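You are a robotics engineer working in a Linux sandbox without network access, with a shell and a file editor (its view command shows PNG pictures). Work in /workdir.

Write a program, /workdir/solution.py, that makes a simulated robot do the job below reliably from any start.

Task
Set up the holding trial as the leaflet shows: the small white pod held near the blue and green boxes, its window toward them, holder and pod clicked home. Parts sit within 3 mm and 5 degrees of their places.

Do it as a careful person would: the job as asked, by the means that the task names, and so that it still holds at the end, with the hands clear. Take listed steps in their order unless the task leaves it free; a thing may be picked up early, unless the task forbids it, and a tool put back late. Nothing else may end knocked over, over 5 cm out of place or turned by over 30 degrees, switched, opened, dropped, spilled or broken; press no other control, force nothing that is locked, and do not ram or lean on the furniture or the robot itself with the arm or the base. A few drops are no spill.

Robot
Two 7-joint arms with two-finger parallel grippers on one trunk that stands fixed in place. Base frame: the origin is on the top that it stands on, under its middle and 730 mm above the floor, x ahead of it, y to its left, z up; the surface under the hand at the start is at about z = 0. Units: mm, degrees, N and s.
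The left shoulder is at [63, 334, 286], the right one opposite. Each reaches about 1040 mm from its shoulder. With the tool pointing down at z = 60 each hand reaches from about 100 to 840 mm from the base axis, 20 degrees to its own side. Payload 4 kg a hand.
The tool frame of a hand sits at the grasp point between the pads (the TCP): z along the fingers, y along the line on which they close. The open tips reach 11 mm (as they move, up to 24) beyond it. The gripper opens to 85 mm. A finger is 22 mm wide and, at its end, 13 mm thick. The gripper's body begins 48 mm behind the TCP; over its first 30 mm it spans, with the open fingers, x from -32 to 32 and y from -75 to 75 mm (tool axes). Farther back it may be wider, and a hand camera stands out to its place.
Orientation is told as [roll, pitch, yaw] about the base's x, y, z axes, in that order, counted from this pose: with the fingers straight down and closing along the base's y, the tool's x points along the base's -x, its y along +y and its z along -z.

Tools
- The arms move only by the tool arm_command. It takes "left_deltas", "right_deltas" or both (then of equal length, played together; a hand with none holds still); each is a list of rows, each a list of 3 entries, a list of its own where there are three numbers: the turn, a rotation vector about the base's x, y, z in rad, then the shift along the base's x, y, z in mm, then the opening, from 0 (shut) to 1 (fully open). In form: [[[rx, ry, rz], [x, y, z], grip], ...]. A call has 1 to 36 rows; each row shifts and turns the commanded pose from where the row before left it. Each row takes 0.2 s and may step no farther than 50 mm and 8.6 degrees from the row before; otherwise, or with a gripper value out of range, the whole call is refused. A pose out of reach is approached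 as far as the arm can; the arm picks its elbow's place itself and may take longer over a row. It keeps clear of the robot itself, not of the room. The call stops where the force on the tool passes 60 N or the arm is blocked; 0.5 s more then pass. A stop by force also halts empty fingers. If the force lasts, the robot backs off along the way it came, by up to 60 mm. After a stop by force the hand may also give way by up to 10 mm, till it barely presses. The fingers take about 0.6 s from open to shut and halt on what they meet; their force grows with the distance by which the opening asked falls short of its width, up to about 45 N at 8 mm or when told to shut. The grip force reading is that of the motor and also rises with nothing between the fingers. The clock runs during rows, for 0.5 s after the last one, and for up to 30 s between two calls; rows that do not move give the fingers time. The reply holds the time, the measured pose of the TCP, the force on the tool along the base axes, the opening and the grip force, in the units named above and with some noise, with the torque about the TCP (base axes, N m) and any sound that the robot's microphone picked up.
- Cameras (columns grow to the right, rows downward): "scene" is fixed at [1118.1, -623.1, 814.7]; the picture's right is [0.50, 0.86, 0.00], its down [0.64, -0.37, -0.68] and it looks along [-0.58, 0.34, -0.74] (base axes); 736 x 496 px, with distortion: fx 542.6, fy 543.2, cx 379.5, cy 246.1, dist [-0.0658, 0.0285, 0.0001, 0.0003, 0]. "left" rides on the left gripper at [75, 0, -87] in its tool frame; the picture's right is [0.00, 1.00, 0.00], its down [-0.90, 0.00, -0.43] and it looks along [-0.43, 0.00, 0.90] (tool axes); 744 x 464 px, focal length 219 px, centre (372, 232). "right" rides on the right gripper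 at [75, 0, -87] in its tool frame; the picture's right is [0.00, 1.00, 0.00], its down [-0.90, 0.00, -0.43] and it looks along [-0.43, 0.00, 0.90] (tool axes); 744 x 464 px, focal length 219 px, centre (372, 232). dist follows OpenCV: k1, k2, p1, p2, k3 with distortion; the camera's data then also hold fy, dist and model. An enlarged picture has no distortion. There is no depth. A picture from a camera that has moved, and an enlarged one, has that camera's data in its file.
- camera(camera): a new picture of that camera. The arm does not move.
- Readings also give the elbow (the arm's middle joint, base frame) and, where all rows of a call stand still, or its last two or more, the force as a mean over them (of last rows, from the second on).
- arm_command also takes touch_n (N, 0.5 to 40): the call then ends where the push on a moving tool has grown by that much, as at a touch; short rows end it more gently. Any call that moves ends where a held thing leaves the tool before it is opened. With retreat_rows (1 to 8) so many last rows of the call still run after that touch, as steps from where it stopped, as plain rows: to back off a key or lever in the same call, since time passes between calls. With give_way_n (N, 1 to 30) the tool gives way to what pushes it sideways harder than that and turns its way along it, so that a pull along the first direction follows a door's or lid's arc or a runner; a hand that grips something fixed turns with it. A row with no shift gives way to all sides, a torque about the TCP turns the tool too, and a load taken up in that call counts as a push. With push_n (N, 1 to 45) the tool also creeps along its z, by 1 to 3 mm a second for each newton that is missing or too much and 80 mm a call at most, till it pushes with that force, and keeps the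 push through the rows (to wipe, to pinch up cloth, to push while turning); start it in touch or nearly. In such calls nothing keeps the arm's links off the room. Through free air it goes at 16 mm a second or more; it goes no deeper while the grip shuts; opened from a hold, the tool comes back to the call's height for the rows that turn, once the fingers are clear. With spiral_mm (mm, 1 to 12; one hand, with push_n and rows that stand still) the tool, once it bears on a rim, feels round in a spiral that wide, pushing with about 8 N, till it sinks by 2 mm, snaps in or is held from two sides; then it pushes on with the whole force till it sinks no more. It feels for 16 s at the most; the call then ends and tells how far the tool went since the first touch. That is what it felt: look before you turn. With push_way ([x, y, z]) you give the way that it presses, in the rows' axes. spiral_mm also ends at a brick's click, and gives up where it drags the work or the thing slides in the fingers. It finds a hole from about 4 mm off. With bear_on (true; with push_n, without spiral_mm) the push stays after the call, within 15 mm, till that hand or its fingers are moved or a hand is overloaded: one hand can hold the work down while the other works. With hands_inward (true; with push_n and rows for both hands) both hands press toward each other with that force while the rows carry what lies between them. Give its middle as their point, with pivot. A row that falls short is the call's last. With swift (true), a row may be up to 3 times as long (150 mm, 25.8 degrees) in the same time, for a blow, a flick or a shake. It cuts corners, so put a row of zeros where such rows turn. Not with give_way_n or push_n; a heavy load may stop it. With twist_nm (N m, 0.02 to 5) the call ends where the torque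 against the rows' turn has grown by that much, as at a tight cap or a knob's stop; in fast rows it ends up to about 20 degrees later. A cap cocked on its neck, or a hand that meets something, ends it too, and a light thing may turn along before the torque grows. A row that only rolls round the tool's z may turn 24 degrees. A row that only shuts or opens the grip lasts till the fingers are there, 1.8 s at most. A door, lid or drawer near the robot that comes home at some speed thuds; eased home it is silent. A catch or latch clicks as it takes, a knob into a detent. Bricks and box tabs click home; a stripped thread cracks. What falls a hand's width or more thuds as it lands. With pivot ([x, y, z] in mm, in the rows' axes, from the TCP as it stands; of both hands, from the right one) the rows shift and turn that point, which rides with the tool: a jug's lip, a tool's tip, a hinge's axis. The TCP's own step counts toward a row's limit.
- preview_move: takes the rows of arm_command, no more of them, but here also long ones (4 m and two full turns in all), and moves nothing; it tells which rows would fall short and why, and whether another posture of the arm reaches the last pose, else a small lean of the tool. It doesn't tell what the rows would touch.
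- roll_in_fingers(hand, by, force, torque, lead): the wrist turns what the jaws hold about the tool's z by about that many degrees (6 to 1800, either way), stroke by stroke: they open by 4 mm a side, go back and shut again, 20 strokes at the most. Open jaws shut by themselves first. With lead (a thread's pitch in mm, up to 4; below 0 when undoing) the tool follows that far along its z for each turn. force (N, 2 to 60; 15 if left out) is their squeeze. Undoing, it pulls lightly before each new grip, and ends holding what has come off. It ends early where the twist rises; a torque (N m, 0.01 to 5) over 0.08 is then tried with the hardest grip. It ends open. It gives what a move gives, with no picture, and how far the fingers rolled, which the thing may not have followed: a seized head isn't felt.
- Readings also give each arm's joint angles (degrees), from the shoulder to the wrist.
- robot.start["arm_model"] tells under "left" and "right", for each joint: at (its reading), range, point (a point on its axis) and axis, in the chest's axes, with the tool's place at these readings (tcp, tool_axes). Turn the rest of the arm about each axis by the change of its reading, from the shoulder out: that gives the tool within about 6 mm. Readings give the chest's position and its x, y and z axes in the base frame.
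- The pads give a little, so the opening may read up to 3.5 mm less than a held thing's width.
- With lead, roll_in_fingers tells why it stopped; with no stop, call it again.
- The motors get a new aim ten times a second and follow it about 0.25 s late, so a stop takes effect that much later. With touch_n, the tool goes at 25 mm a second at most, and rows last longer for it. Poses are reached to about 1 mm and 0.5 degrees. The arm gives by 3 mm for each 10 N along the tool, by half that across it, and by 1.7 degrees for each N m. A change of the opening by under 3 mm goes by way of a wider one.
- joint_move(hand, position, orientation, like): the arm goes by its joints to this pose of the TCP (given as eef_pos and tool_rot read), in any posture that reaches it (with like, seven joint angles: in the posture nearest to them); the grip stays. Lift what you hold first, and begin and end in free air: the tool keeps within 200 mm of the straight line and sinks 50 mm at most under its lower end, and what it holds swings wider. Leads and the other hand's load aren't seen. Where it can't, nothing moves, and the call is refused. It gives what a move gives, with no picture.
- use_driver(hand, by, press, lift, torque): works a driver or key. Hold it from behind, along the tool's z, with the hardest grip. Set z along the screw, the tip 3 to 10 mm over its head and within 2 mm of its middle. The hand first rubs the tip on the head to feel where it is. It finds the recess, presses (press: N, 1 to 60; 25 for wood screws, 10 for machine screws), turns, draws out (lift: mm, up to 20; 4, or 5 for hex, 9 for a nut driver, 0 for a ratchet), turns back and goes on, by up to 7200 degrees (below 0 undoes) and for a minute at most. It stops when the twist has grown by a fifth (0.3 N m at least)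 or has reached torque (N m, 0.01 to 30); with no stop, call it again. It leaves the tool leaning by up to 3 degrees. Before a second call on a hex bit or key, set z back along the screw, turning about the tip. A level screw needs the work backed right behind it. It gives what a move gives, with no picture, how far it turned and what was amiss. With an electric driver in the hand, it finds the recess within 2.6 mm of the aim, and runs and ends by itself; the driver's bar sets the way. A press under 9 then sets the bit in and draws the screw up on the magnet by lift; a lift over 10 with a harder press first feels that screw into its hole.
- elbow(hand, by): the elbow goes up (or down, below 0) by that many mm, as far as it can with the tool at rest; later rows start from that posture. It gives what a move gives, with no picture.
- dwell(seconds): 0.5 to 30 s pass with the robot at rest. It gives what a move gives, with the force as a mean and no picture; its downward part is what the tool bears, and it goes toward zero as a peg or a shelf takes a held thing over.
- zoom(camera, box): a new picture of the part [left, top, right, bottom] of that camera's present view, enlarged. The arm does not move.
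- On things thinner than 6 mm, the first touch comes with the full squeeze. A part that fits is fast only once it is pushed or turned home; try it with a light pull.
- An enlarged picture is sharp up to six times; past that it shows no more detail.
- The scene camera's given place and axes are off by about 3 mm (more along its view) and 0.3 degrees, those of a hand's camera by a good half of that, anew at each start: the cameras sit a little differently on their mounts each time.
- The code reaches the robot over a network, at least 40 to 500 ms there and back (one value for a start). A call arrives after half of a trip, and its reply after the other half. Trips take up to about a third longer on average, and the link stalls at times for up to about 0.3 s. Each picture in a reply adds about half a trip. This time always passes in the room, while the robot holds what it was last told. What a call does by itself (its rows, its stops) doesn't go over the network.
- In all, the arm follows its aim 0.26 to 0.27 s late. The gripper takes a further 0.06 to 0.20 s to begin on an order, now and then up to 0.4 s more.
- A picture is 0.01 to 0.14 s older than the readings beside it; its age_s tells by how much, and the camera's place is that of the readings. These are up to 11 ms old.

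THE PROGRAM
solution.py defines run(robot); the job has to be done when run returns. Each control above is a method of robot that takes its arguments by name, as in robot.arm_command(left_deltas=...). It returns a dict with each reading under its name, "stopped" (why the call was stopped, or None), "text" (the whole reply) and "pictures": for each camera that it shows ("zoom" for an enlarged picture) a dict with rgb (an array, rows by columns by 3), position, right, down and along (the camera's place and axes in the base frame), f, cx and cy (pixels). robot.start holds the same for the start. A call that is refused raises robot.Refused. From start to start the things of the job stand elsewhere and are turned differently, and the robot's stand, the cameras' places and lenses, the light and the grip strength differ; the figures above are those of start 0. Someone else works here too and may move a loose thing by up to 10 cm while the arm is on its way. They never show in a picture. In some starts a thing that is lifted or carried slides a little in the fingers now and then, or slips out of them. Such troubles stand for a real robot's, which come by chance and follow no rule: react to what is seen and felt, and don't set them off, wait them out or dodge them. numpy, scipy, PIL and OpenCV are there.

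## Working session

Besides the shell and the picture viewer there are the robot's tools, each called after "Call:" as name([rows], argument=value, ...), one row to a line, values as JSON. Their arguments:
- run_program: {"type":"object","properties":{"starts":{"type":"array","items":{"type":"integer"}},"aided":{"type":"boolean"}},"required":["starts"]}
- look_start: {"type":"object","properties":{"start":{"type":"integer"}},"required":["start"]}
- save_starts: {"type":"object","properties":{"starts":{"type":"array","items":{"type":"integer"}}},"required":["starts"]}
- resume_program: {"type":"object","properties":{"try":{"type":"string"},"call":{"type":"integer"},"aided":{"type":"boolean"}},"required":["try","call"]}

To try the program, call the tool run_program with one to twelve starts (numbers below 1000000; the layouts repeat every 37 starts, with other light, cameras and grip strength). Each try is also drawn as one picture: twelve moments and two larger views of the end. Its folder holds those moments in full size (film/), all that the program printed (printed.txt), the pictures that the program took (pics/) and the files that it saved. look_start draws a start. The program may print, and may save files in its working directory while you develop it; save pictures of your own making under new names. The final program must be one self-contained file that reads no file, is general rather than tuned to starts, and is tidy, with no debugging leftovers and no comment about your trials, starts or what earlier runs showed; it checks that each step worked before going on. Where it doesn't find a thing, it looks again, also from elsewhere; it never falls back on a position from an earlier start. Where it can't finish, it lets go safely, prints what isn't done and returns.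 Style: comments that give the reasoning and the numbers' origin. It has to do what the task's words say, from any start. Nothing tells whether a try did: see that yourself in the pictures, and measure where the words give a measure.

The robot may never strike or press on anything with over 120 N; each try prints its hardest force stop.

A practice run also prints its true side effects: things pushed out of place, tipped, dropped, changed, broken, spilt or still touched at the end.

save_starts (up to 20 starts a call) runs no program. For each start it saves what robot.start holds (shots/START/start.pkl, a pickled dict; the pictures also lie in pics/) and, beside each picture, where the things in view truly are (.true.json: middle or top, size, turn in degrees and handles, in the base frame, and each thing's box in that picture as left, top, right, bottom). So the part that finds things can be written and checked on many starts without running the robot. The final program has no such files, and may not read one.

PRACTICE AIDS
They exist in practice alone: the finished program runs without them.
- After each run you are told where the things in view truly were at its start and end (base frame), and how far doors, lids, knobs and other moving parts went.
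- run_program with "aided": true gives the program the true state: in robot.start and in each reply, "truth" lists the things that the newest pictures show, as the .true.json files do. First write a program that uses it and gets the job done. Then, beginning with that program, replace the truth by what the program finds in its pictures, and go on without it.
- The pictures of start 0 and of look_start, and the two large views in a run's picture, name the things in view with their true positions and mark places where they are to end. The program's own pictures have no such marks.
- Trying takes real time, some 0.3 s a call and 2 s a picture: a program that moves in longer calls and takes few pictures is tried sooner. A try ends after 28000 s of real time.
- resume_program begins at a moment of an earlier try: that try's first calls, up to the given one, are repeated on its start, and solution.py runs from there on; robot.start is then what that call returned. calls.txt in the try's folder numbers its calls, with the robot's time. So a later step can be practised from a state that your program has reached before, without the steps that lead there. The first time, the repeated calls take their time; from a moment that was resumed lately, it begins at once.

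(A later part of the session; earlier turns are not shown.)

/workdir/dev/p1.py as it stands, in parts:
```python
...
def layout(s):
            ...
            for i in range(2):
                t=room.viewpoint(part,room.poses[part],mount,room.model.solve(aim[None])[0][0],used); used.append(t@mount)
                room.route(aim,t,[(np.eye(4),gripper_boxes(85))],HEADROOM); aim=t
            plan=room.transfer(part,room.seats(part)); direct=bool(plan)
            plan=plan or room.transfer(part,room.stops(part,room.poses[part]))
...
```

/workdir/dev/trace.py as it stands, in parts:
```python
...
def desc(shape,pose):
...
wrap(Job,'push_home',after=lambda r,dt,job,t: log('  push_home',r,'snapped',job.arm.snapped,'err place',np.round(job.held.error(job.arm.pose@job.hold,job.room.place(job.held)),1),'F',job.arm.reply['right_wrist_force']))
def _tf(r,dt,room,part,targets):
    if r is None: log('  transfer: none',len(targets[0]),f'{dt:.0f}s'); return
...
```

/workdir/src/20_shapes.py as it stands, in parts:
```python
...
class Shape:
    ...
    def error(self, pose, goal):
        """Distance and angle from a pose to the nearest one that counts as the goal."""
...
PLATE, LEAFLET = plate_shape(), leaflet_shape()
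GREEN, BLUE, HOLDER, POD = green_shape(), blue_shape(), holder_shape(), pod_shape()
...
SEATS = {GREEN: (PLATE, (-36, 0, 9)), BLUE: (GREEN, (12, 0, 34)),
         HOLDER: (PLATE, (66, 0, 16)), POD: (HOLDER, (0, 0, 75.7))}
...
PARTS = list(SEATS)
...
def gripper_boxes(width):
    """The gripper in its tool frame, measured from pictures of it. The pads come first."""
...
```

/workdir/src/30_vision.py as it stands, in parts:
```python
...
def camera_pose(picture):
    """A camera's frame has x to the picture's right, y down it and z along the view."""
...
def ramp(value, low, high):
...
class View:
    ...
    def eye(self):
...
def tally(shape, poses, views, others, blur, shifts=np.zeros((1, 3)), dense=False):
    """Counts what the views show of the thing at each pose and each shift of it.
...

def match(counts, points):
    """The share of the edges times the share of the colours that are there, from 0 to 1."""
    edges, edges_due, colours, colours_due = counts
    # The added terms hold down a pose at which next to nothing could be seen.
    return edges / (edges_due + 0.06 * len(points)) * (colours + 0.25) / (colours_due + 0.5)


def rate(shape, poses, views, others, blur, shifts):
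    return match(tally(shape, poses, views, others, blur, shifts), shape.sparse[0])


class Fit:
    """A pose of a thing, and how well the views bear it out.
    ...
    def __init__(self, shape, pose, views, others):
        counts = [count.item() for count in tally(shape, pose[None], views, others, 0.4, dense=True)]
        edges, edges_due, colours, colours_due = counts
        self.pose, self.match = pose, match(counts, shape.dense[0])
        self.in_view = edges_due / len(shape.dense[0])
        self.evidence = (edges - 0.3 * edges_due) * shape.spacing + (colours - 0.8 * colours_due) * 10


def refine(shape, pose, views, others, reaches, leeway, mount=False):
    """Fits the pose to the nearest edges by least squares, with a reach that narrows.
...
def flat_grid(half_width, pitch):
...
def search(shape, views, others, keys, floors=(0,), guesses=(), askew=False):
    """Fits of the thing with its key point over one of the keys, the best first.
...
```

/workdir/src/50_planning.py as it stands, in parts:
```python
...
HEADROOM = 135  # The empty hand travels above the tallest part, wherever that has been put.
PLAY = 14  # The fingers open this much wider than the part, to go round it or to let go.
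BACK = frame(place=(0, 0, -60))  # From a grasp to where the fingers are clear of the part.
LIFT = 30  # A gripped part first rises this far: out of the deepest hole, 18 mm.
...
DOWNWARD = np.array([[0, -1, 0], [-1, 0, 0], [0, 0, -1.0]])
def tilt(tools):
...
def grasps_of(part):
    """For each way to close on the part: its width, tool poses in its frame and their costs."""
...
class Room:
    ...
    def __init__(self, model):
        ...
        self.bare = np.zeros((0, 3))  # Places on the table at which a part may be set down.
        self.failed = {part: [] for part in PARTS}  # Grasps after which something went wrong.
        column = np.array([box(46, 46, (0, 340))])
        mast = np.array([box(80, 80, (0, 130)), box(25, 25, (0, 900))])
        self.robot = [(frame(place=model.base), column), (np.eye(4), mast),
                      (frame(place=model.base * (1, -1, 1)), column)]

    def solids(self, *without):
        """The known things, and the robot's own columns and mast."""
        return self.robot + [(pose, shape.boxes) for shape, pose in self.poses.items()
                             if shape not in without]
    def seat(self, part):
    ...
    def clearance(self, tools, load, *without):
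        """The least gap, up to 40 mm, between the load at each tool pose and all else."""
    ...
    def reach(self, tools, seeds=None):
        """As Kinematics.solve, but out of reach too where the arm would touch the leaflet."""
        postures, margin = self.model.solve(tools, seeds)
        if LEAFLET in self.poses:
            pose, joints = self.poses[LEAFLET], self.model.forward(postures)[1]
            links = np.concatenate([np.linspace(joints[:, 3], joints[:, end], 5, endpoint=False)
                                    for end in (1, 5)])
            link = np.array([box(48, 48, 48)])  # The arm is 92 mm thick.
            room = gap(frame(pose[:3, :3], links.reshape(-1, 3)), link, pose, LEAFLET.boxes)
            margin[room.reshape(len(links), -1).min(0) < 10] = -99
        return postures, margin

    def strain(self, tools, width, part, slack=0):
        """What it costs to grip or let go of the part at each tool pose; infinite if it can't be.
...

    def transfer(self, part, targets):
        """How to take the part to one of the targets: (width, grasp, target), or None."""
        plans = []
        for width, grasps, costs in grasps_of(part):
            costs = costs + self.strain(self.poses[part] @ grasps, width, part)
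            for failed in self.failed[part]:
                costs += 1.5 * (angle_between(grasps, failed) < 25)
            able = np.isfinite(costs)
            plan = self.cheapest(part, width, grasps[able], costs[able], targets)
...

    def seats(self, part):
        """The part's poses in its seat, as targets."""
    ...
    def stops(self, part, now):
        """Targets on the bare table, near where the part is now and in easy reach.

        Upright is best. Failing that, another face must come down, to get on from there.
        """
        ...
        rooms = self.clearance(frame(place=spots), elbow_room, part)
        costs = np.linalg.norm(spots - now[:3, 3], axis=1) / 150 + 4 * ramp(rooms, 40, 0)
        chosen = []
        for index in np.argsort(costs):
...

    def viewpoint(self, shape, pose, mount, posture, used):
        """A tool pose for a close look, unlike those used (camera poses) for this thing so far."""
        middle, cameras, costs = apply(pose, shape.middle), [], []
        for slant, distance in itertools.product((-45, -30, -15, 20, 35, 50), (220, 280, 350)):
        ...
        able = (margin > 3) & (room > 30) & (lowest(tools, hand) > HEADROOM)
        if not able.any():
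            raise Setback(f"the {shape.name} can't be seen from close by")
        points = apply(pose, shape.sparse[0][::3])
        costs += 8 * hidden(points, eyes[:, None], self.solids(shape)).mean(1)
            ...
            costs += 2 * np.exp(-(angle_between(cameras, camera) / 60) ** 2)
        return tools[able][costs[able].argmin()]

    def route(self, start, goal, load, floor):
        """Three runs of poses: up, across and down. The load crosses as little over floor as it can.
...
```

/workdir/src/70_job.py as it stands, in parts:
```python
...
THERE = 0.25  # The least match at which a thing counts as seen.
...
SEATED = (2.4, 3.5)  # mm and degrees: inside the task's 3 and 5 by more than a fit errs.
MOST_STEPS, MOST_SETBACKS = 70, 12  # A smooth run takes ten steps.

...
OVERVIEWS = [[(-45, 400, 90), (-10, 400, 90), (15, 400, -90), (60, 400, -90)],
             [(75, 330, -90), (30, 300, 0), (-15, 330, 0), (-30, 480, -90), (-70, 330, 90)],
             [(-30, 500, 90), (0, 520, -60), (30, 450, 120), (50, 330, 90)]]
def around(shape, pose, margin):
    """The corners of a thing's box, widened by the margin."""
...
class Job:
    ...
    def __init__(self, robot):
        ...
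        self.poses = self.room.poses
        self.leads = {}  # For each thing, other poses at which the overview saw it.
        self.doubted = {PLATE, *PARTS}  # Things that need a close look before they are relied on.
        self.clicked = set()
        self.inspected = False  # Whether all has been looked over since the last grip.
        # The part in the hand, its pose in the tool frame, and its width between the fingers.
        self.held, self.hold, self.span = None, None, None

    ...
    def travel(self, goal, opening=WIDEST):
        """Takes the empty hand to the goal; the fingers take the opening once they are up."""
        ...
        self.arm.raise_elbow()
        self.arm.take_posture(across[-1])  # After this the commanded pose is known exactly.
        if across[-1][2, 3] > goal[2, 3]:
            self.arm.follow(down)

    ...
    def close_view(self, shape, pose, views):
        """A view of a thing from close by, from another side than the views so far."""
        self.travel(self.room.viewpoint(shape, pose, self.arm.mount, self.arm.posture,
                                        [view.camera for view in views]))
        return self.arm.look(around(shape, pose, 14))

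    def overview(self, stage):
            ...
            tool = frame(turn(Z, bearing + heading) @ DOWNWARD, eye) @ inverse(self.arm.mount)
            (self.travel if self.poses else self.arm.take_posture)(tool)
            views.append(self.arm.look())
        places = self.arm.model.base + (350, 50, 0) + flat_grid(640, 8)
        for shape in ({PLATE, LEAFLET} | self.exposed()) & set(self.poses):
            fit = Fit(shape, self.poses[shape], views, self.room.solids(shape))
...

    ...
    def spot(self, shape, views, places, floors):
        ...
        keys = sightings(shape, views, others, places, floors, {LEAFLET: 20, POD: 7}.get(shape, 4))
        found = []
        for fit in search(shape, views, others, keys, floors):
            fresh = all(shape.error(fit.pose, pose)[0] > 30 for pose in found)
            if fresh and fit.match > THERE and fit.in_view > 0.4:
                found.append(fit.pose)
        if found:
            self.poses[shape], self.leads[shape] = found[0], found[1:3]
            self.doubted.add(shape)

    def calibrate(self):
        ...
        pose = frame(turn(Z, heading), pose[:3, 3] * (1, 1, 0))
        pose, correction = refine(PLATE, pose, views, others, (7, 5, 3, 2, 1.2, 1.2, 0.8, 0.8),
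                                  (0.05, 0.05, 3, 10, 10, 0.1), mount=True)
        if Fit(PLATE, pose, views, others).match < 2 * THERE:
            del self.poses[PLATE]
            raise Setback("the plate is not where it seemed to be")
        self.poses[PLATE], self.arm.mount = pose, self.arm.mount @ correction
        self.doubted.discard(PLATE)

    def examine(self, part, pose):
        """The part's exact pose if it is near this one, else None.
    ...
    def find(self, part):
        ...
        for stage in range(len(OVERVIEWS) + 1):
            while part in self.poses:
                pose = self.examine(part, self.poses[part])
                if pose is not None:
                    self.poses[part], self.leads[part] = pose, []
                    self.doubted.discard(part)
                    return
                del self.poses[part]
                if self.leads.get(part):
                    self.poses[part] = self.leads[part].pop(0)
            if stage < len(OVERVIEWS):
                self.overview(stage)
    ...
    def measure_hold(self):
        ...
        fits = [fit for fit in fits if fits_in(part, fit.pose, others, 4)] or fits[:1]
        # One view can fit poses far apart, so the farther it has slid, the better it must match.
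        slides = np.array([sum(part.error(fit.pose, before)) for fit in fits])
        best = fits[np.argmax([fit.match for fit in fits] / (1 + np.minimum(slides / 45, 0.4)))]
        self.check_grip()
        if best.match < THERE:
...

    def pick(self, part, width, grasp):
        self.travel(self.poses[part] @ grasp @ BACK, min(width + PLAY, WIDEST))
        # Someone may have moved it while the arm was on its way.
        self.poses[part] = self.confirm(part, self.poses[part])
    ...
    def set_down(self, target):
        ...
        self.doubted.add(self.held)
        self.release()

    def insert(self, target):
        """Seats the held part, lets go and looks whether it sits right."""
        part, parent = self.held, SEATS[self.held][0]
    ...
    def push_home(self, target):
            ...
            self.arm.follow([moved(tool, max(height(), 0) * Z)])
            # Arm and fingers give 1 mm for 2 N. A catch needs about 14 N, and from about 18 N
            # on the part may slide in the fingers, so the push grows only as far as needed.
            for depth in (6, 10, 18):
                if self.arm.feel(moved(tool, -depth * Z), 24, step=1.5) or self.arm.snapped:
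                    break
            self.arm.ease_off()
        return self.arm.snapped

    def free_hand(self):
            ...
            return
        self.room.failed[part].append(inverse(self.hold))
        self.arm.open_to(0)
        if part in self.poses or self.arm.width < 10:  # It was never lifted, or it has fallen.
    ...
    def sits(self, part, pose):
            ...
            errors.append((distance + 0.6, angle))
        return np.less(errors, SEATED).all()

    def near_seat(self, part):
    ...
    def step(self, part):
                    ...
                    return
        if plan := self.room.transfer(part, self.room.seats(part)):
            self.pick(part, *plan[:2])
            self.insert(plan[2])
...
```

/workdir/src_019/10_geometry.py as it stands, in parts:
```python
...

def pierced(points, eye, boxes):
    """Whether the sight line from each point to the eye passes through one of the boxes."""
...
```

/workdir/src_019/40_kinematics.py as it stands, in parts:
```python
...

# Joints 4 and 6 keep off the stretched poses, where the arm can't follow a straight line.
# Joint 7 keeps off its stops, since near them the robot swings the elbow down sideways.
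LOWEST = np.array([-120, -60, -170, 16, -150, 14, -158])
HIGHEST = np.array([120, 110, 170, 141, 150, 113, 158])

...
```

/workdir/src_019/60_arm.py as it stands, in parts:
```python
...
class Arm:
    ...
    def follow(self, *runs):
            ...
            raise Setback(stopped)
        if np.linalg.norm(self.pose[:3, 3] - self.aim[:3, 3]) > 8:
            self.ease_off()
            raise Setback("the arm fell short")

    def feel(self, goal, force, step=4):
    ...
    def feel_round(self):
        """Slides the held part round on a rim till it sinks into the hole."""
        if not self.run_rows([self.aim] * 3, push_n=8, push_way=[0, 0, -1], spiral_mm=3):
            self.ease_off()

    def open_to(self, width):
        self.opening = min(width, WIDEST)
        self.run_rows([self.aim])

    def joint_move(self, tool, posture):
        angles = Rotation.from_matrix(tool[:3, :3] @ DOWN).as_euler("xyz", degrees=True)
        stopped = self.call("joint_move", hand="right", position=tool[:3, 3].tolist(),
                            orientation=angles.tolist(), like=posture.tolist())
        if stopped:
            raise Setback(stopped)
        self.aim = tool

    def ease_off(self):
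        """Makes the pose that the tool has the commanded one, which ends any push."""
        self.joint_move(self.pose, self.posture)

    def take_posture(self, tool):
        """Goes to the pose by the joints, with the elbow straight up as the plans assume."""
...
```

```bash
cd /workdir && sed -n 186,194p runs/020_start3/log.txt | cut -c1-220; sed -n 44,60p runs/020_start31/log.txt | cut -c1-220; sed -n 62,70p runs/020_start32/log.txt | cut -c1-220; grep -n "SETBACK" -A0 runs/020_start32/log.txt | cut -c1-200; sed -n 226,234p runs/020_start32/calls.txt
```

```text
1110.0 c572   transfer w38 tilt 29->60 tip [-5.  0. 43.] to (298.0,-48.1,30.0) y-60.0 t0.0 q [[77, 40, 0, 120, 49, 38, -150], [80, 63, 0, 85, 34, 86, 20]] 0s
1124.7 c576     posture fix [-24.  -2. -32.  -1.  13.   6. -14.]
1130.0 c579   confirm pod v114 m0.48 iv0.55 moved [0.7 0.5] (297.5,-48.1,13.1) y138.4 t89.3 T(298, -48, 14) y-30 t90
1139.2 c585   hold v115 m0.65 change [-0.  -0.1  0. ] [-0.  -0.   0.1] (296.7,-49.0,43.2) y150.1 t89.1 T(297, -49, 44) y67 t90 3s
1151.3 c589   hold v116 m0.74 change [ 0.2  0.  -0.3] [-0.   0.   0.1] (296.1,-48.0,49.5) y-59.9 t0.2 T(296, -47, 49) y-60 t1 3s
1154.1 c591     arm_command {'touch_n': 3} heard None stopped in row 10 : the force on the tool changed by as mu [285.7, -28.3, 54.4] w 38.1 
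1162.6 c593 STEP pod
1163.9 c595 !! SETBACK in travel : joint_move was refused: it found no way there; nothing moved
1163.9 c595 overview (0,)
 370.7 c155   transfer: none 1 5s
 370.7 c155   transfer w35 tilt 24->60 tip [ 0.  3. 79.] to (322.1,8.0,56.5) y60.0 t0.0 q [[-6, 45, 0, 99, -16, 56, -23], [21, 59, 0, 85, -42, 85, 153]] 3s
 385.8 c161   confirm holde v30 m0.71 iv0.58 moved [0.3 0.1] (421.6,-281.7,20.8) y-131.0 t83.7 T(421, -281, 21) y-131 t84
 395.3 c167   hold v31 m0.69 change [-0.4 -0.  -0.1] [ 0.   0.1 -0.4] (421.8,-281.3,52.1) y-130.5 t83.2 T(421, -281, 52) y-130 t83 6s
 408.9 c171   hold v32 m0.72 change [-0.1  0.1  0.2] [-0.1 -0.1 -0.1] (323.6,7.1,75.9) y59.9 t0.2 T(324, 7, 75) y60 t1 6s
 411.5 c173     arm_command {'touch_n': 3} heard None stopped in row 11 : the force on the tool changed by as mu [338.1, -2.5, 91.3] w 35.6 
 419.2 c175 STEP holder
 437.3 c183 !! SETBACK in travel : joint_move was refused: it found no way there; nothing moved
 437.3 c183 overview (0,)
 446.2 c187     posture fix [-13.  -0. -18.  -1.   4.  -2.  -5.]
 477.7 c206     posture fix [13. -1. 18.  0. -5. -2.  5.]
 480.5 c208 STEP blue box
 500.9 c217     posture fix [ 13.  -1.  17.   1. -12.  -5.  10.]
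 503.7 c219 STEP holder
 511.0 c223     posture fix [ 25.  -3.  31.   1. -16.  -4.  16.]
 523.1 c228 !! SETBACK in travel : joint_move was refused: it found no way there; nothing moved
 523.1 c228 overview (0,)
 437.4 c208 STEP pod
 458.7 c219     posture fix [ 15.  -2.  23.   1. -13.  -3.  12.]
 461.7 c221   search pod v[41, 42] m0.39 e204 iv1.5 (283.8,14.1,28.0) y-108.5 t1.3 T(284, 14, 30) y-107 t0 rival m0.37 e151  13s
 461.7 c221   search pod v[41, 42] m0.41 e225 iv1.5 (284.3,13.8,29.6) y-108.7 t0.6 T(284, 14, 30) y-107 t0 rival m0.40 e193 {'askew': True} 21s
 482.5 c227   search pod v[41, 42, 43] m0.42 e342 iv2.2 (284.2,13.8,29.2) y-108.0 t0.8 T(284, 14, 30) y-107 t0 rival m0.43 e292  10s
 497.5 c230 !! SETBACK in travel : the arm fell short
 497.5 c230 overview (0,)
 506.9 c234     posture fix [-30.  -2. -43.  -1.  10.  -7. -11.]
 538.9 c253     posture fix [14. -1. 19.  0. -5. -2.  5.]
29: 218.4 c92 !! SETBACK in confirm : the blue box is not where it should be
--
67: 497.5 c230 !! SETBACK in travel : the arm fell short
226 482.5 s dwell
227 482.6 s zoom
228 489.6 s arm_command
229 496.6 s arm_command
230 497.5 s joint_move
231 498.6 s arm_command
232 505.6 s arm_command
233 506.9 s elbow
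234 509.6 s joint_move
```

```bash
cd /workdir && rm -rf src_020 && cp -r src src_020 && python3 - <<'E'
import re
def sub(path, old, new, n=1):
    s=open(path).read()
    assert s.count(old)>=1, (path, old)
    assert n!=1 or s.count(old)==1, (path, old, s.count(old))
    open(path,'w').write(s.replace(old,new))

# geometry: distance from points to boxes
sub('src/10_geometry.py','''def pierced(points''','''def distance_to(points, pose, boxes):
    """How far each point is from the nearest of the boxes."""
    own = ((points - pose[:3, 3]) @ pose[:3, :3])[..., None, :]
    return np.linalg.norm(own - np.clip(own, boxes[:, 0], boxes[:, 1]), axis=-1).min(-1)


def pierced(points''')

# vision: edge share of a fit
sub('src/30_vision.py','''def match(counts, points):
    """The share of the edges times the share of the colours that are there, from 0 to 1."""
    edges, edges_due, colours, colours_due = counts
    # The added terms hold down a pose at which next to nothing could be seen.
    return edges / (edges_due + 0.06 * len(points)) * (colours + 0.25) / (colours_due + 0.5)


def rate(shape, poses, views, others, blur, shifts):
    return match(tally(shape, poses, views, others, blur, shifts), shape.sparse[0])
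''','''def shares(counts, points):
    """The share of the edges and the share of the colours that are there, from 0 to 1."""
    edges, edges_due, colours, colours_due = counts
    # The added terms hold down a pose at which next to nothing could be seen.
    return edges / (edges_due + 0.06 * len(points)), (colours + 0.25) / (colours_due + 0.5)


def rate(shape, poses, views, others, blur, shifts):
    return np.multiply(*shares(tally(shape, poses, views, others, blur, shifts), shape.sparse[0]))
''')
sub('src/30_vision.py','''        counts = [count.item() for count in tally(shape, pose[None], views, others, 0.4, dense=True)]
        edges, edges_due, colours, colours_due = counts
        self.pose, self.match = pose, match(counts, shape.dense[0])
        self.in_view = edges_due / len(shape.dense[0])
        self.evidence = (edges - 0.3 * edges_due) * shape.spacing + (colours - 0.8 * colours_due) * 10
''','''        counts = np.ravel(tally(shape, pose[None], views, others, 0.4, dense=True))
        edges, edges_due, colours, colours_due = counts
        self.pose, self.in_view = pose, edges_due / len(shape.dense[0])
        self.edge_share, colour_share = shares(counts, shape.dense[0])
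        self.match = self.edge_share * colour_share
        self.evidence = ((edges - 0.3 * edges_due) * shape.spacing
                         + (colours - 0.8 * colours_due) * 10)
''')

# planning
sub('src/50_planning.py','''        self.failed = {part: [] for part in PARTS}  # Grasps after which something went wrong.
        column = np.array([box(46, 46, (0, 340))])
        mast = np.array([box(80, 80, (0, 130)), box(25, 25, (0, 900))])
        self.robot = [(frame(place=model.base), column), (np.eye(4), mast),
                      (frame(place=model.base * (1, -1, 1)), column)]

    def solids(self, *without):
        """The known things, and the robot's own columns and mast."""
''','''        self.tried = {part: [] for part in PARTS}  # The grasps so far; a new try prefers others.
        column, parked_arm = box(46, 46, (0, 340)), box((-60, 460), (-110, 70), (280, 800))
        mast = np.array([box(80, 80, (0, 130)), box(25, 25, (0, 900))])
        self.robot = [(frame(place=model.base), column[None]), (np.eye(4), mast),
                      (frame(place=model.base * (1, -1, 1)), np.array([column, parked_arm]))]

    def solids(self, *without):
        """The known things, and the robot's own columns, mast and left arm."""
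''')
sub('src/50_planning.py','''        """As Kinematics.solve, but out of reach too where the arm would touch the leaflet."""
        postures, margin = self.model.solve(tools, seeds)
        if LEAFLET in self.poses:
            pose, joints = self.poses[LEAFLET], self.model.forward(postures)[1]
            links = np.concatenate([np.linspace(joints[:, 3], joints[:, end], 5, endpoint=False)
                                    for end in (1, 5)])
            link = np.array([box(48, 48, 48)])  # The arm is 92 mm thick.
            room = gap(frame(pose[:3, :3], links.reshape(-1, 3)), link, pose, LEAFLET.boxes)
            margin[room.reshape(len(links), -1).min(0) < 10] = -99
        return postures, margin
''','''        """As Kinematics.solve, but the margin also counts the links' room, 3 mm like a degree."""
        postures, margin = self.model.solve(tools, seeds)
        joints = self.model.forward(postures)[1]
        links = np.concatenate([np.linspace(joints[:, 3], joints[:, end], 8) for end in (1, 5)])
        # The links are 92 mm thick, and the robot won't move them within 40 mm of itself.
        limits = [(solid, 100) for solid in self.robot[1:]]
        if LEAFLET in self.poses:
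            limits.append(((self.poses[LEAFLET], LEAFLET.boxes), 72))
        for solid, least in limits:
            margin = np.minimum(margin, (distance_to(links, *solid).min(0) - least) / 3)
        return postures, margin
''')
sub('src/50_planning.py','''    def transfer(self, part, targets):
        """How to take the part to one of the targets: (width, grasp, target), or None."""
        plans = []
        for width, grasps, costs in grasps_of(part):
            costs = costs + self.strain(self.poses[part] @ grasps, width, part)
            for failed in self.failed[part]:
                costs += 1.5 * (angle_between(grasps, failed) < 25)
''','''    def transfer(self, part, targets, ways=slice(None)):
        """How to take the part to one of the targets: (width, grasp, target), or None.

        ways: which of the part's ways to be gripped may be used.
        """
        plans = []
        for width, grasps, costs in grasps_of(part)[ways]:
            costs = costs + self.strain(self.poses[part] @ grasps, width, part)
            for tried in self.tried[part]:
                costs += 1.5 * (angle_between(grasps, tried) < 25)
''')
sub('src/50_planning.py','''        """Targets on the bare table, near where the part is now and in easy reach.
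''','''        """Targets on the bare table, on the part's way to the plate and in easy reach.
''')
sub('src/50_planning.py','''        costs = np.linalg.norm(spots - now[:3, 3], axis=1) / 150 + 4 * ramp(rooms, 40, 0)
''','''        ends = np.array([now, self.poses.get(PLATE, now)])[:, None, :3, 3]
        costs = np.linalg.norm(spots - ends, axis=2).sum(0) / 200 + 4 * ramp(rooms, 40, 0)
''')
sub('src/50_planning.py','''    def viewpoint(self, shape, pose, mount, posture, used):
        """A tool pose for a close look, unlike those used (camera poses) for this thing so far."""
''','''    def viewpoints(self, shape, pose, mount, posture, used):
        """Tool poses for a close look, the best first, unlike the camera poses used so far."""
''')
sub('src/50_planning.py','''        if not able.any():
            raise Setback(f"the {shape.name} can't be seen from close by")
''','')
sub('src/50_planning.py','''        return tools[able][costs[able].argmin()]''','''        return tools[able][costs[able].argsort()]''')

# arm
sub('src/60_arm.py','''        if np.linalg.norm(self.pose[:3, 3] - self.aim[:3, 3]) > 8:
            self.ease_off()
            raise Setback("the arm fell short")
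''','''        if np.linalg.norm(self.pose[:3, 3] - self.aim[:3, 3]) > 8:
            self.run_rows(poses[::-1])  # The way back is known to be clear.
            raise Setback("the arm fell short")
''')
sub('src/60_arm.py','''        if not self.run_rows([self.aim] * 3, push_n=8, push_way=[0, 0, -1], spiral_mm=3):
            self.ease_off()
''','''        if not self.run_rows([self.aim] * 3, push_n=8, push_way=[0, 0, -1], spiral_mm=3):
            self.joint_move(self.pose, self.posture)  # The commanded pose has crept on unseen.

    def press(self, home):
        """Pushes down to the pose and past it till a catch takes, then eases off.

        Arm and fingers give 1 mm for 2 N. A catch needs about 14 N, and from about 18 N on the
        part may slide in the fingers, so the push grows only as far as needed. Under it the arm
        also bends aside by up to 3 mm, which each step takes back.
        """
        aside = np.zeros(3)
        for depth in np.arange(min(home[2, 3] - self.aim[2, 3], 0), 19, 2):
            stopped = self.run_rows([moved(home, aside - depth * Z)] * 2)
            if stopped or self.reply["right_wrist_force"][2] > 26 or (self.snapped and depth > 2):
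                break
            aside = np.clip(aside + 0.7 * (home - self.pose)[:3, 3] * (1, 1, 0), -4, 4)
        self.run_rows(line(self.aim, self.pose, 5))
''')
sub('src/60_arm.py','''    def ease_off(self):
        """Makes the pose that the tool has the commanded one, which ends any push."""
        self.joint_move(self.pose, self.posture)

''','')

# job
sub('src/70_job.py','''        self.leads = {}  # For each thing, other poses at which the overview saw it.
''','''        self.leads = {}  # For each thing, other poses at which the overview may have seen it.
''')
sub('src/70_job.py','''        self.clicked = set()
''','''        self.clicked = set()
        self.seatings = dict.fromkeys(PARTS, 0)
''')
sub('src/70_job.py','''        self.arm.take_posture(across[-1])  # After this the commanded pose is known exactly.
''','''        with contextlib.suppress(Setback):  # It only tidies the posture, with the tool at rest.
            self.arm.take_posture(across[-1])
''')
sub('src/70_job.py','''        self.travel(self.room.viewpoint(shape, pose, self.arm.mount, self.arm.posture,
                                        [view.camera for view in views]))
        return self.arm.look(around(shape, pose, 14))
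''','''        used = [view.camera for view in views]
        for tool in self.room.viewpoints(shape, pose, self.arm.mount, self.arm.posture, used)[:5]:
            with contextlib.suppress(Setback):
                self.travel(tool)
                return self.arm.look(around(shape, pose, 14))
        raise Setback(f"the {shape.name} can't be seen from close by")
''')
sub('src/70_job.py','''            (self.travel if self.poses else self.arm.take_posture)(tool)
            views.append(self.arm.look())
        places = self.arm.model.base + (350, 50, 0) + flat_grid(640, 8)
''','''            with contextlib.suppress(Setback):  # The views overlap, so one may be left out.
                (self.travel if self.poses else self.arm.take_posture)(tool)
                views.append(self.arm.look())
        if not views:
            raise Setback("the hand can't get up for an overview")
        places = (350, 50, 0) + flat_grid(640, 8)
        places = self.arm.model.base + places[np.linalg.norm(places, axis=1) < 1000]
''')
sub('src/70_job.py','''        found = []
        for fit in search(shape, views, others, keys, floors):
            fresh = all(shape.error(fit.pose, pose)[0] > 30 for pose in found)
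            if fresh and fit.match > THERE and fit.in_view > 0.4:
                found.append(fit.pose)
        if found:
            self.poses[shape], self.leads[shape] = found[0], found[1:3]
            self.doubted.add(shape)
''','''        # A part may also have stayed in its seat, or halfway in.
        seat_known = shape in PARTS and SEATS[shape][0] in self.poses
        guesses = [moved(self.room.seat(shape), 5 * Z)] if seat_known else []
        found = []
        for fit in search(shape, views, others, keys, floors, guesses):
            fresh = all(shape.error(fit.pose, other.pose)[0] > 30 for other in found)
            if fresh and fit.match > THERE / 2 and fit.in_view > 0.4:
                found.append(fit)
        found.sort(key=lambda fit: fit.match < THERE)
        self.leads[shape] = [fit.pose for fit in found[:3]]
        if found and found[0].match >= THERE:
            self.poses[shape] = self.leads[shape].pop(0)
            self.doubted.add(shape)
''')
sub('src/70_job.py','''        pose, correction = refine(PLATE, pose, views, others, (7, 5, 3, 2, 1.2, 1.2, 0.8, 0.8),
                                  (0.05, 0.05, 3, 10, 10, 0.1), mount=True)
        if Fit(PLATE, pose, views, others).match < 2 * THERE:
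            del self.poses[PLATE]
            raise Setback("the plate is not where it seemed to be")
        self.poses[PLATE], self.arm.mount = pose, self.arm.mount @ correction
''','''        mount, leeway = self.arm.mount, (0.05, 0.05, 3, 10, 10, 0.1)
        for reaches in (12, 10, 8, 6, 4, 3, 2, 1.2), (3, 2, 1.2, 1.2, 0.8, 0.8):
            pose, correction = refine(PLATE, pose, views, others, reaches, leeway, mount=True)
            mount = mount @ correction
        if min(Fit(PLATE, pose, [view], others).match for view in views) < 2 * THERE:
            del self.poses[PLATE]
            raise Setback("the plate is not where it seemed to be")
        self.poses[PLATE], self.arm.mount = pose, mount
''')
sub('src/70_job.py','''            while part in self.poses:
                pose = self.examine(part, self.poses[part])
                if pose is not None:
                    self.poses[part], self.leads[part] = pose, []
                    self.doubted.discard(part)
                    return
                del self.poses[part]
                if self.leads.get(part):
                    self.poses[part] = self.leads[part].pop(0)
''','''            while part in self.poses or self.leads.get(part):
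                guess = self.poses[part] if part in self.poses else self.leads[part].pop(0)
                pose = self.examine(part, guess)
                if pose is not None:
                    self.poses[part], self.leads[part] = pose, []
                    self.doubted.discard(part)
                    return
                self.poses.pop(part, None)
''')
sub('src/70_job.py','''        # One view can fit poses far apart, so the farther it has slid, the better it must match.
        slides = np.array([sum(part.error(fit.pose, before)) for fit in fits])
        best = fits[np.argmax([fit.match for fit in fits] / (1 + np.minimum(slides / 45, 0.4)))]
''','''        # One view can fit poses far apart, so the farther it has slid, the better it must fit.
        # Only the edges count here, since the few spots in view say little.
        doubts = np.array([min(sum(part.error(fit.pose, before)) / 90, 0.4) for fit in fits])
        best = fits[np.argmax([fit.edge_share for fit in fits] / (1 + doubts))]
''')
sub('src/70_job.py','''    def pick(self, part, width, grasp):
''','''    def pick(self, part, width, grasp):
        self.room.tried[part].append(grasp)
''')
sub('src/70_job.py','''        self.room.failed[part].append(inverse(self.hold))
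''','')
sub('src/70_job.py','''        self.release()
        if self.arm.snapped:
''','''        self.release()
        self.seatings[part] += 1
        if self.arm.snapped:
''')
sub('src/70_job.py','''            # Arm and fingers give 1 mm for 2 N. A catch needs about 14 N, and from about 18 N
            # on the part may slide in the fingers, so the push grows only as far as needed.
            for depth in (6, 10, 18):
                if self.arm.feel(moved(tool, -depth * Z), 24, step=1.5) or self.arm.snapped:
                    break
            self.arm.ease_off()
''','''            self.arm.press(tool)
''')
sub('src/70_job.py','''        return np.less(errors, SEATED).all()
''','''        # Seating a part over and over has its own risks, so then less of a margin will do.
        return np.less(errors, SEATED if self.seatings[part] < 3 else JUST_SEATED).all()
''')
sub('src/70_job.py','''MOST_STEPS,''','''JUST_SEATED = (3.0, 4.5)
MOST_STEPS,''')
sub('src/70_job.py','''        if plan := self.room.transfer(part, self.room.seats(part)):
''','''        # Gripped over its tabs the holder pivots under a push, so that is the last resort.
        firm = part is HOLDER and len(self.room.tried[part]) < 4
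        if plan := self.room.transfer(part, self.room.seats(part), slice(firm, None)):
''')
E
sed -i 's/room.viewpoint(part,room.poses\[part\],mount,room.model.solve(aim\[None\])\[0\]\[0\],used)/room.viewpoints(part,room.poses[part],mount,room.model.solve(aim[None])[0][0],used)[0]/; s/plan=room.transfer(part,room.seats(part)); direct/plan=room.transfer(part,room.seats(part),slice(part is HOLDER,None)); direct/' dev/p1.py
sed -i 's/def _tf(r,dt,room,part,targets):/def _tf(r,dt,room,part,targets,*a):/' dev/trace.py
./build.sh dev/trace.py
export OMP_NUM_THREADS=1
(python3 dev/p1.py 0 1 2 3 4 5 6 7 8 9 10 11 12 13 14 15 16 17 > /tmp/a.txt 2>&1 & python3 dev/p1.py 18 19 20 21 22 23 25 26 27 28 29 30 31 32 33 34 35 36 > /tmp/b.txt 2>&1; wait); cat /tmp/a.txt /tmp/b.txt
```

```text
1748 solution.py
 0 | g w56 0>0 z17 h44 | b w50 0>0 z31 h78 | h STOP w35 40>50 z73 h37 w45 0>0 z71 h70 | p STOP w28 0>0 z28 h55 w28 30>60 z53 h175 11s
 1 | g w56 0>0 z17 h45 | b w50 0>0 z31 h78 | h w45 0>0 z71 h70 | p w38 0>0 z28 h175 8s
 2 | g w28 20>20 z40 h70 | b w50 0>0 z31 h78 | h w45 0>0 z71 h70 | p w38 0>0 z28 h175 8s
 3 | g w56 0>0 z17 h45 | b w50 0>0 z31 h78 | h w45 0>0 z71 h70 | p STOP w38 40>50 z32 h100 w38 0>0 z28 h175 9s
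 4 | g w56 10>10 z21 h44 | b w50 0>0 z31 h78 | h w45 0>0 z71 h70 | p w38 0>0 z28 h175 5s
 5 | g w56 10>10 z21 h45 | b w44 0>0 z31 h78 | h w45 0>0 z71 h70 | p STOP w38 30>60 z43 h55 w38 0>0 z28 h175 7s
 6 | g w56 0>0 z17 h44 | b w50 0>0 z31 h78 | h w45 0>0 z71 h70 | p w38 0>0 z28 h175 6s
 7 | g w56 10>10 z21 h45 | b w44 0>0 z31 h78 | h w45 0>0 z71 h70 | p w38 0>0 z28 h175 7s
 8 | g w56 0>0 z17 h44 | b w50 0>0 z31 h78 | h w45 0>0 z71 h70 | p w38 0>0 z28 h175 7s
 9 | g w56 40>40 z31 h44 | b w50 20>20 z35 h78 | h STOP w35 30>30 z79 !!there is no clear way for the hand | p w38 10>10 z41 h175 7s
10 | g w56 10>10 z19 h44 | b w44 0>0 z31 h78 | h w45 0>0 z71 h70 | p w38 0>0 z28 h175 7s
11 | g w56 20>20 z20 h44 | b w50 0>0 z31 h78 | h w45 0>0 z71 h70 | p w38 0>0 z28 h175 6s
12 | g w56 0>0 z17 h44 | b w50 0>0 z31 h78 | h w45 20>20 z70 h70 | p w38 0>0 z28 h175 5s
13 | g w56 10>10 z21 h44 | b w50 0>0 z31 h78 | h STOP w45 20>20 z80 h70 w45 40>50 z80 h74 | p w38 0>0 z28 h175 7s
14 | g w56 0>0 z17 h44 | b w44 0>0 z31 h78 | h STOP w35 20>20 z81 h35 w45 0>0 z71 h70 | p w38 0>0 z28 h175 7s
15 | g w56 0>0 z17 h44 | b w44 0>0 z31 h78 | h w45 10>10 z71 h70 | p w38 0>0 z28 h175 5s
16 | g w56 0>0 z17 h44 | b w50 10>10 z35 h78 | h w45 0>0 z71 h70 | p w38 0>0 z28 h175 6s
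17 | g w56 10>10 z21 h45 | b w44 0>0 z31 h78 | h w45 0>0 z71 h70 | p w38 0>0 z28 h175 6s
18 | g w56 0>0 z17 h44 | b w50 0>0 z31 h78 | h STOP w35 30>60 z68 h51 w45 0>0 z71 h70 | p w38 0>0 z28 h175 11s
19 | g w56 0>0 z17 h44 | b w50 0>0 z31 h78 | h w45 10>10 z69 h70 | p w38 0>0 z28 h175 7s
20 | g w56 10>10 z21 h70 | b w44 0>0 z31 h78 | h w45 20>20 z87 h70 | p w38 0>0 z28 h175 6s
21 | g w56 0>0 z17 h44 | b w44 0>0 z31 h78 | h w45 0>0 z71 h70 | p w38 0>0 z28 h175 7s
22 | g w56 0>0 z17 h45 | b w50 0>0 z31 h78 | h w45 20>20 z70 h70 | p w38 0>0 z28 h175 6s
23 | g w56 0>0 z17 h44 | b w50 20>20 z39 h78 | h w45 0>0 z71 h70 | p w38 0>0 z28 h175 7s
25 | g w56 0>0 z17 h44 | b w44 10>10 z36 h78 | h w45 0>0 z71 h70 | p w38 0>0 z28 h175 5s
26 | g w56 0>0 z17 h44 | b w50 0>0 z31 h78 | h w45 20>20 z70 h70 | p w38 0>0 z28 h175 6s
27 | g w56 10>10 z21 h45 | b w50 0>0 z31 h78 | h w45 10>10 z71 h70 | p w38 0>0 z28 h175 5s
28 | g w28 20>20 z39 h44 | b w50 0>0 z31 h78 | h STOP w35 30>60 z79 h55 w45 0>0 z71 h70 | p w38 0>0 z28 h175 7s
29 | g w56 0>0 z17 h44 | b w50 0>0 z31 h78 | h w45 0>0 z71 h70 | p w38 0>0 z28 h175 7s
30 | g w56 10>10 z21 h44 | b w50 0>0 z31 h78 | h w45 0>0 z71 h70 | p STOP w28 0>0 z18 h55 w28 30>60 z53 h175 7s
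31 | g w28 10>10 z37 h44 | b w50 10>10 z35 h78 | h STOP w45 0>0 z80 h35 STOP w45 30>60 z70 h46 w45 0>0 z71 h70 | p w38 0>0 z28 h175 9s
32 | g w56 0>0 z17 h44 | b w50 0>0 z31 h78 | h w45 20>20 z70 h70 | p w38 0>0 z28 h175 6s
33 | g w56 0>0 z17 h44 | b w44 10>10 z36 h78 | h STOP w45 30>60 z72 h77 w45 0>0 z71 h70 | p w38 0>0 z28 h175 9s
34 | g w56 0>0 z17 h44 | b w44 0>0 z31 h78 | h w45 0>0 z71 h70 | p w38 0>0 z28 h175 6s
35 | g w56 0>0 z17 h70 | b w50 0>0 z31 h78 | h w45 0>0 z71 h70 | p w38 0>0 z28 h175 7s
36 | g w56 20>20 z20 h44 | b w50 0>0 z31 h78 | h w45 0>0 z71 h70 | p w38 0>0 z28 h175 5s
```

```bash
cd /workdir && cat > /tmp/s9.py <<'E'
exec(open('/workdir/dev/p1.py').read().split("if __name__")[0])
st,room=layout(9)
for k,p in room.poses.items(): print(k.name,desc(k,p))
print(room.model.base)
room.poses[GREEN]=room.seat(GREEN); room.poses[BLUE]=room.seat(BLUE)
for w,g,c in grasps_of(HOLDER):
    s=room.strain(room.seat(HOLDER)@g,w,HOLDER); a=room.strain(room.poses[HOLDER]@g,w,HOLDER)
    print(w,len(g),np.isfinite(s).sum(),np.isfinite(a).sum(),np.isfinite(s+a).sum(),np.unique(np.round(tilt(room.seat(HOLDER)@g[np.isfinite(s)]))),np.unique(np.round(tilt(room.poses[HOLDER]@g[np.isfinite(a)]))))
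p=room.transfer(HOLDER,room.stops(HOLDER,room.poses[HOLDER])); print(p[0],desc(HOLDER,p[2]))
E
python3 /tmp/s9.py; grep -E "transfer|calibrated|END" runs/019_start9/log.txt | cut -c1-220
```

```text
green box (323.0,-515.0,21.0) yaw 105.0 tilt 0.0 zdir 0
blue box (202.0,-537.0,31.0) yaw 73.0 tilt 0.0 zdir 0
holder (85.0,-191.0,56.5) yaw -68.0 tilt 0.0 zdir 0
pod (350.0,-171.0,30.0) yaw 122.0 tilt 0.0 zdir 0
plate (215.0,-320.0,17.0) yaw 90.0 tilt 0.0 zdir 0
[  59.9 -330.     0. ]
35.0 1884 136 114 0 [10. 20. 30. 40. 50. 60.] [20. 30. 40. 50. 60.]
45.0 2632 257 0 0 [20. 30. 40. 50. 60.] []
35.0 (200.0,-60.0,56.5) yaw -120.0 tilt 0.0 zdir 0
 128.2 c38 calibrated [ 76.55  -1.57 -89.35] (215.1,-320.0,17.0) y90.0 t0.0 T(215, -320, 17) y90 t0
 150.2 c49   transfer w56 tilt 40->40 tip [ 5.  0. 31.] to (215.1,-356.0,30.0) y90.0 t0.0 q [[-51, 51, 0, 96, -17, 70, -13], [-57, 40, 0, 138, -33, 41, -1]] 3s
 232.6 c87   transfer w50 tilt 20->20 tip [ 0. -2. 35.] to (214.6,-344.9,74.2) y90.0 t0.3 q [[-44, 33, 0, 125, 14, 41, 15], [-4, 21, 0, 137, 2, 43, 3]] 1s
 354.9 c141   transfer w50 tilt 20->20 tip [ 0. -2. 35.] to (214.7,-344.4,74.0) y90.1 t0.4 q [[-35, 33, 0, 125, 8, 41, 9], [-3, 21, 0, 137, 2, 43, 1]] 1s
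 449.7 c181   transfer: none 1 1s
 449.7 c181   transfer w35 tilt 30->30 tip [ 0. 11. 79.] to (201.9,48.0,56.5) y-150.0 t0.0 q [[48, 26, 0, 136, -17, 47, -11], [44, 28, 0, 129, -65, 32, -45]] 1s
 524.0 c212   transfer w35 tilt 10->10 tip [  0. -10.  81.] to (215.1,-253.5,72.5) y90.0 t0.0 q [[76, 34, 0, 102, 9, 52, 38], [18, 11, 0, 140, -5, 39, -14]] 3s
 758.5 c315   transfer w35 tilt 11->10 tip [  0. -10.  81.] to (215.1,-253.5,72.5) y90.0 t0.0 q [[79, 28, 0, 115, 18, 37, 87], [18, 11, 0, 140, -5, 39, -14]] 1s
 994.4 c424   transfer w35 tilt 10->10 tip [  0. -10.  81.] to (215.1,-253.5,72.5) y90.0 t0.0 q [[-37, 25, 0, 120, 9, 43, 30], [18, 11, 0, 140, -5, 39, -14]] 1s
1234.4 c539   transfer w35 tilt 10->10 tip [  0. -10.  81.] to (215.1,-253.5,72.5) y90.0 t0.0 q [[68, 36, 0, 97, -2, 56, -8], [18, 11, 0, 140, -5, 39, -14]] 1s
1446.5 c644   transfer w35 tilt 10->10 tip [  0. -10.  81.] to (215.1,-253.5,72.5) y90.0 t0.0 q [[-43, 26, 0, 118, 3, 46, 10], [18, 11, 0, 140, -5, 39, -14]] 1s
1662.7 c750   transfer w35 tilt 10->10 tip [  0. -10.  81.] to (215.1,-253.5,72.5) y90.0 t0.0 q [[79, 28, 0, 115, 16, 37, 87], [18, 11, 0, 140, -5, 39, -14]] 1s
1928.5 c872   transfer w35 tilt 10->10 tip [  0. -10.  81.] to (215.1,-253.5,72.5) y90.0 t0.0 q [[-58, 19, 0, 132, -20, 30, -75], [18, 11, 0, 140, -5, 39, -14]] 1s
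2017.0 c916   transfer w38 tilt 9->10 tip [-8. -0. 41.] to (215.4,-254.5,121.9) y90.2 t0.2 q [[36, 29, 0, 126, 20, 28, 68], [38, 1, 0, 141, 11, 45, 44]] 1s
2190.2 c1000   transfer w38 tilt 11->10 tip [-8. -0. 41.] to (215.4,-254.1,121.7) y90.1 t0.3 q [[75, 37, 0, 107, 11, 44, 37], [38, 1, 0, 141, 11, 45, 44]] 1s
2304.6 c1057 END {'green': ((215, -356, 30), 90.0, 0), 'blue ': ((214, -343, 74), 90.0, 0), 'holde': ((215, -253, 73), 90.0, 0), 'pod': ((215, -254, 122), 90.0, 0), 'plate': ((215, -320, 17), 90.0, 0), 'leafl': ((-132, -
```

View /workdir/shots/9/pics/000_scene.png

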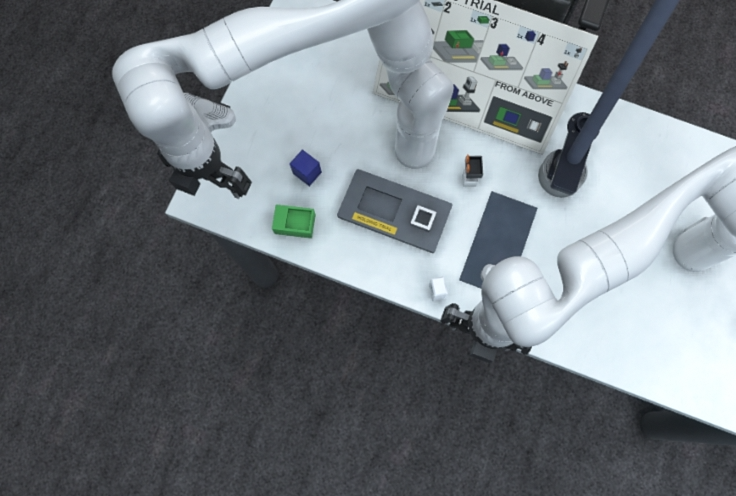

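```bash
cd /workdir && cat >> /tmp/s9.py <<'E'
w,g,t=p; pick=room.poses[HOLDER]@g
def info(tools):
    q,m=room.reach(tools); q2,m2=room.model.solve(tools)
    for a,b,c,T in zip(q,m,m2,tools): print('  ',np.round(T[:3,3]),np.round(a).astype(int),round(b,1),round(c,1))
info(np.array([pick@BACK,pick,moved(pick,30*Z),moved(t,35*Z)@g,t@g]))
mount=inverse(tool_pose(st))@camera_pose(st['pictures']['right'])
used=[]
aim=frame(DOWN,(400,-100,350))
for i in range(4):
    vs=room.viewpoints(HOLDER,room.poses[HOLDER],mount,room.model.solve(aim[None])[0][0],used); v=vs[0]; used.append(v@mount); print(len(vs)); info(v[None])
    for name,a,b,o in (('view',aim,v,85),('pick',v,pick@BACK,w+PLAY)):
        try: room.route(a,b,[(np.eye(4),gripper_boxes(o))],HEADROOM)
        except Setback as e: print(name,e)
    aim=v
del room.poses[HOLDER]
try: room.route(moved(pick,LIFT*Z),moved(t,35*Z)@g,[(np.eye(4),gripper_boxes(w)),(inverse(g),HOLDER.boxes)],25)
except Setback as e: print('carry',e)
E
python3 /tmp/s9.py | tail -22
```

```text
holder (85.0,-191.0,56.5) yaw -68.0 tilt 0.0 zdir 0
pod (350.0,-171.0,30.0) yaw 122.0 tilt 0.0 zdir 0
plate (215.0,-320.0,17.0) yaw 90.0 tilt 0.0 zdir 0
[  59.9 -330.     0. ]
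35.0 1884 136 114 0 [10. 20. 30. 40. 50. 60.] [20. 30. 40. 50. 60.]
45.0 2632 257 0 0 [20. 30. 40. 50. 60.] []
35.0 (200.0,-60.0,56.5) yaw -120.0 tilt 0.0 zdir 0
   [ 133. -171.  151.] [ 45  19   0 128 -13  61 -14] 12.6 12.6
   [ 105. -182.   99.] [ 47  26   0 136 -17  47 -10] 4.7 4.7
   [ 105. -182.  129.] [ 47  20   0 135 -15  54 -13] 6.4 6.4
   [219. -71. 134.] [ 32  25   0 123 -34  53 -36] 18.2 18.2
   [219. -71.  99.] [ 32  30   0 125 -37  47 -31] 16.4 16.4
22
   [  75. -185.  188.] [109  -2   0 138  14  59  32] 3.4 3.4
pick there is no clear way for the hand
22
   [ 124. -168.  180.] [ 49  18   0 124 -11  70 -12] 17.3 17.3
view there is no clear way for the hand
22
   [ 208. -262.  260.] [ -1   1   0 122 -13  81 -25] 18.8 18.8
22
   [ 108. -152.  180.] [ 68  21   0 119  -4  73  -5] 16.7 21.8
```

```bash
cd /workdir && python3 - <<'E'
s=open('src/40_kinematics.py').read()
s=s.replace('''# Joints 4 and 6 keep off the stretched poses, where the arm can't follow a straight line.
''','''# Joint 1 keeps the arm ahead of the robot's mast.
# Joints 4 and 6 keep off the stretched poses, where the arm can't follow a straight line.
''').replace('HIGHEST = np.array([120,','HIGHEST = np.array([88,')
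open('src/40_kinematics.py','w').write(s)
E
cat > dev/o1.py <<'E'
exec(open('/workdir/dev/p1.py').read().split("if __name__")[0])
for s in map(int,sys.argv[1:]):
    st,room=layout(s); mount=inverse(tool_pose(st))@camera_pose(st['pictures']['right']); aim=frame(DOWN,(400,-100,350)); out=f'{s:2d}'
    for stage in OVERVIEWS+OVERVIEWS[:1]:
        out+=' |'
        for b,d,h in stage:
            eye=room.model.base+turn(Z,b)@(d,0,465); tool=frame(turn(Z,b+h)@DOWNWARD,eye)@inverse(mount)
            out+=f' {room.reach(tool[None])[1][0]:.0f}/{room.clearance(tool[None],[(np.eye(4),gripper_boxes(85))])[0]:.0f}'
            try: room.route(aim,tool,[(np.eye(4),gripper_boxes(85))],HEADROOM); aim=tool
            except Setback: out+='!!'
    print(out)
E
export OMP_NUM_THREADS=1; python3 dev/p1.py 9 9 9 & python3 dev/o1.py 0 1 2 9 13 14 22 30 36; wait
```

```text
 9 | g w56 40>40 z31 h44 | b w50 20>20 z35 h78 | h STOP w35 30>30 z79 h35 STOP w45 0>0 z71 h35 w45 60>60 z83 h100 | p w38 10>10 z41 h175 13s
 9 | g w56 40>40 z31 h44 | b w50 20>20 z35 h78 | h STOP w35 30>30 z79 h35 STOP w45 0>0 z71 h35 w45 60>60 z83 h100 | p w38 10>10 z41 h175 9s
 9 | g w56 40>40 z31 h44 | b w50 20>20 z35 h78 | h STOP w35 30>30 z79 h35 STOP w45 0>0 z71 h35 w45 60>60 z83 h70 | p w38 10>10 z41 h175 8s
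 0 | 23/40 23/40 23/40 -7/40!! | -33/-50!! 20/40 22/40 19/40 23/40 | 18/40 35/40 5/40 24/40 | 23/40 23/40 23/40 -7/40!!
 1 | 23/40 23/40 23/40 -7/40!! | -33/-51!! 20/40 22/40 19/40 24/40 | 18/40 31/40 5/40 24/40 | 23/40 23/40 23/40 -7/40!!
 2 | 23/40 23/40 23/40 -7/40!! | -33/-50!! 20/40 22/40 19/40 23/40 | 18/40 27/40 5/40 24/40 | 23/40 23/40 23/40 -7/40!!
 9 | 23/40 23/40 23/40 -7/40!! | -33/-50!! 20/40 22/40 19/40 24/40 | 18/40 36/40 6/40 24/40 | 23/40 23/40 23/40 -7/40!!
13 | 23/40 23/40 23/40 -7/40!! | -33/-51!! 20/40 22/40 19/40 23/40 | 18/40 36/40 5/40 24/40 | 23/40 23/40 23/40 -7/40!!
14 | 10/40 9/40 8/40 -7/40!! | -33/-49!! 8/40 8/40 8/40 11/40 | 9/40 8/40 5/40 8/40 | 10/40 9/40 8/40 -7/40!!
22 | 13/40 12/40 11/40 -7/40!! | -33/-51!! 11/40 11/40 11/40 14/40 | 12/40 11/40 5/40 11/40 | 13/40 12/40 11/40 -7/40!!
30 | 23/40 23/40 23/40 -7/40!! | -33/-49!! 20/40 22/40 19/40 23/40 | 18/40 27/40 5/40 23/40 | 23/40 23/40 23/40 -7/40!!
36 | 23/40 23/40 23/40 -7/40!! | -33/-50!! 20/40 22/40 19/40 24/40 | 18/40 33/40 5/40 24/40 | 23/40 23/40 23/40 -7/40!!
```

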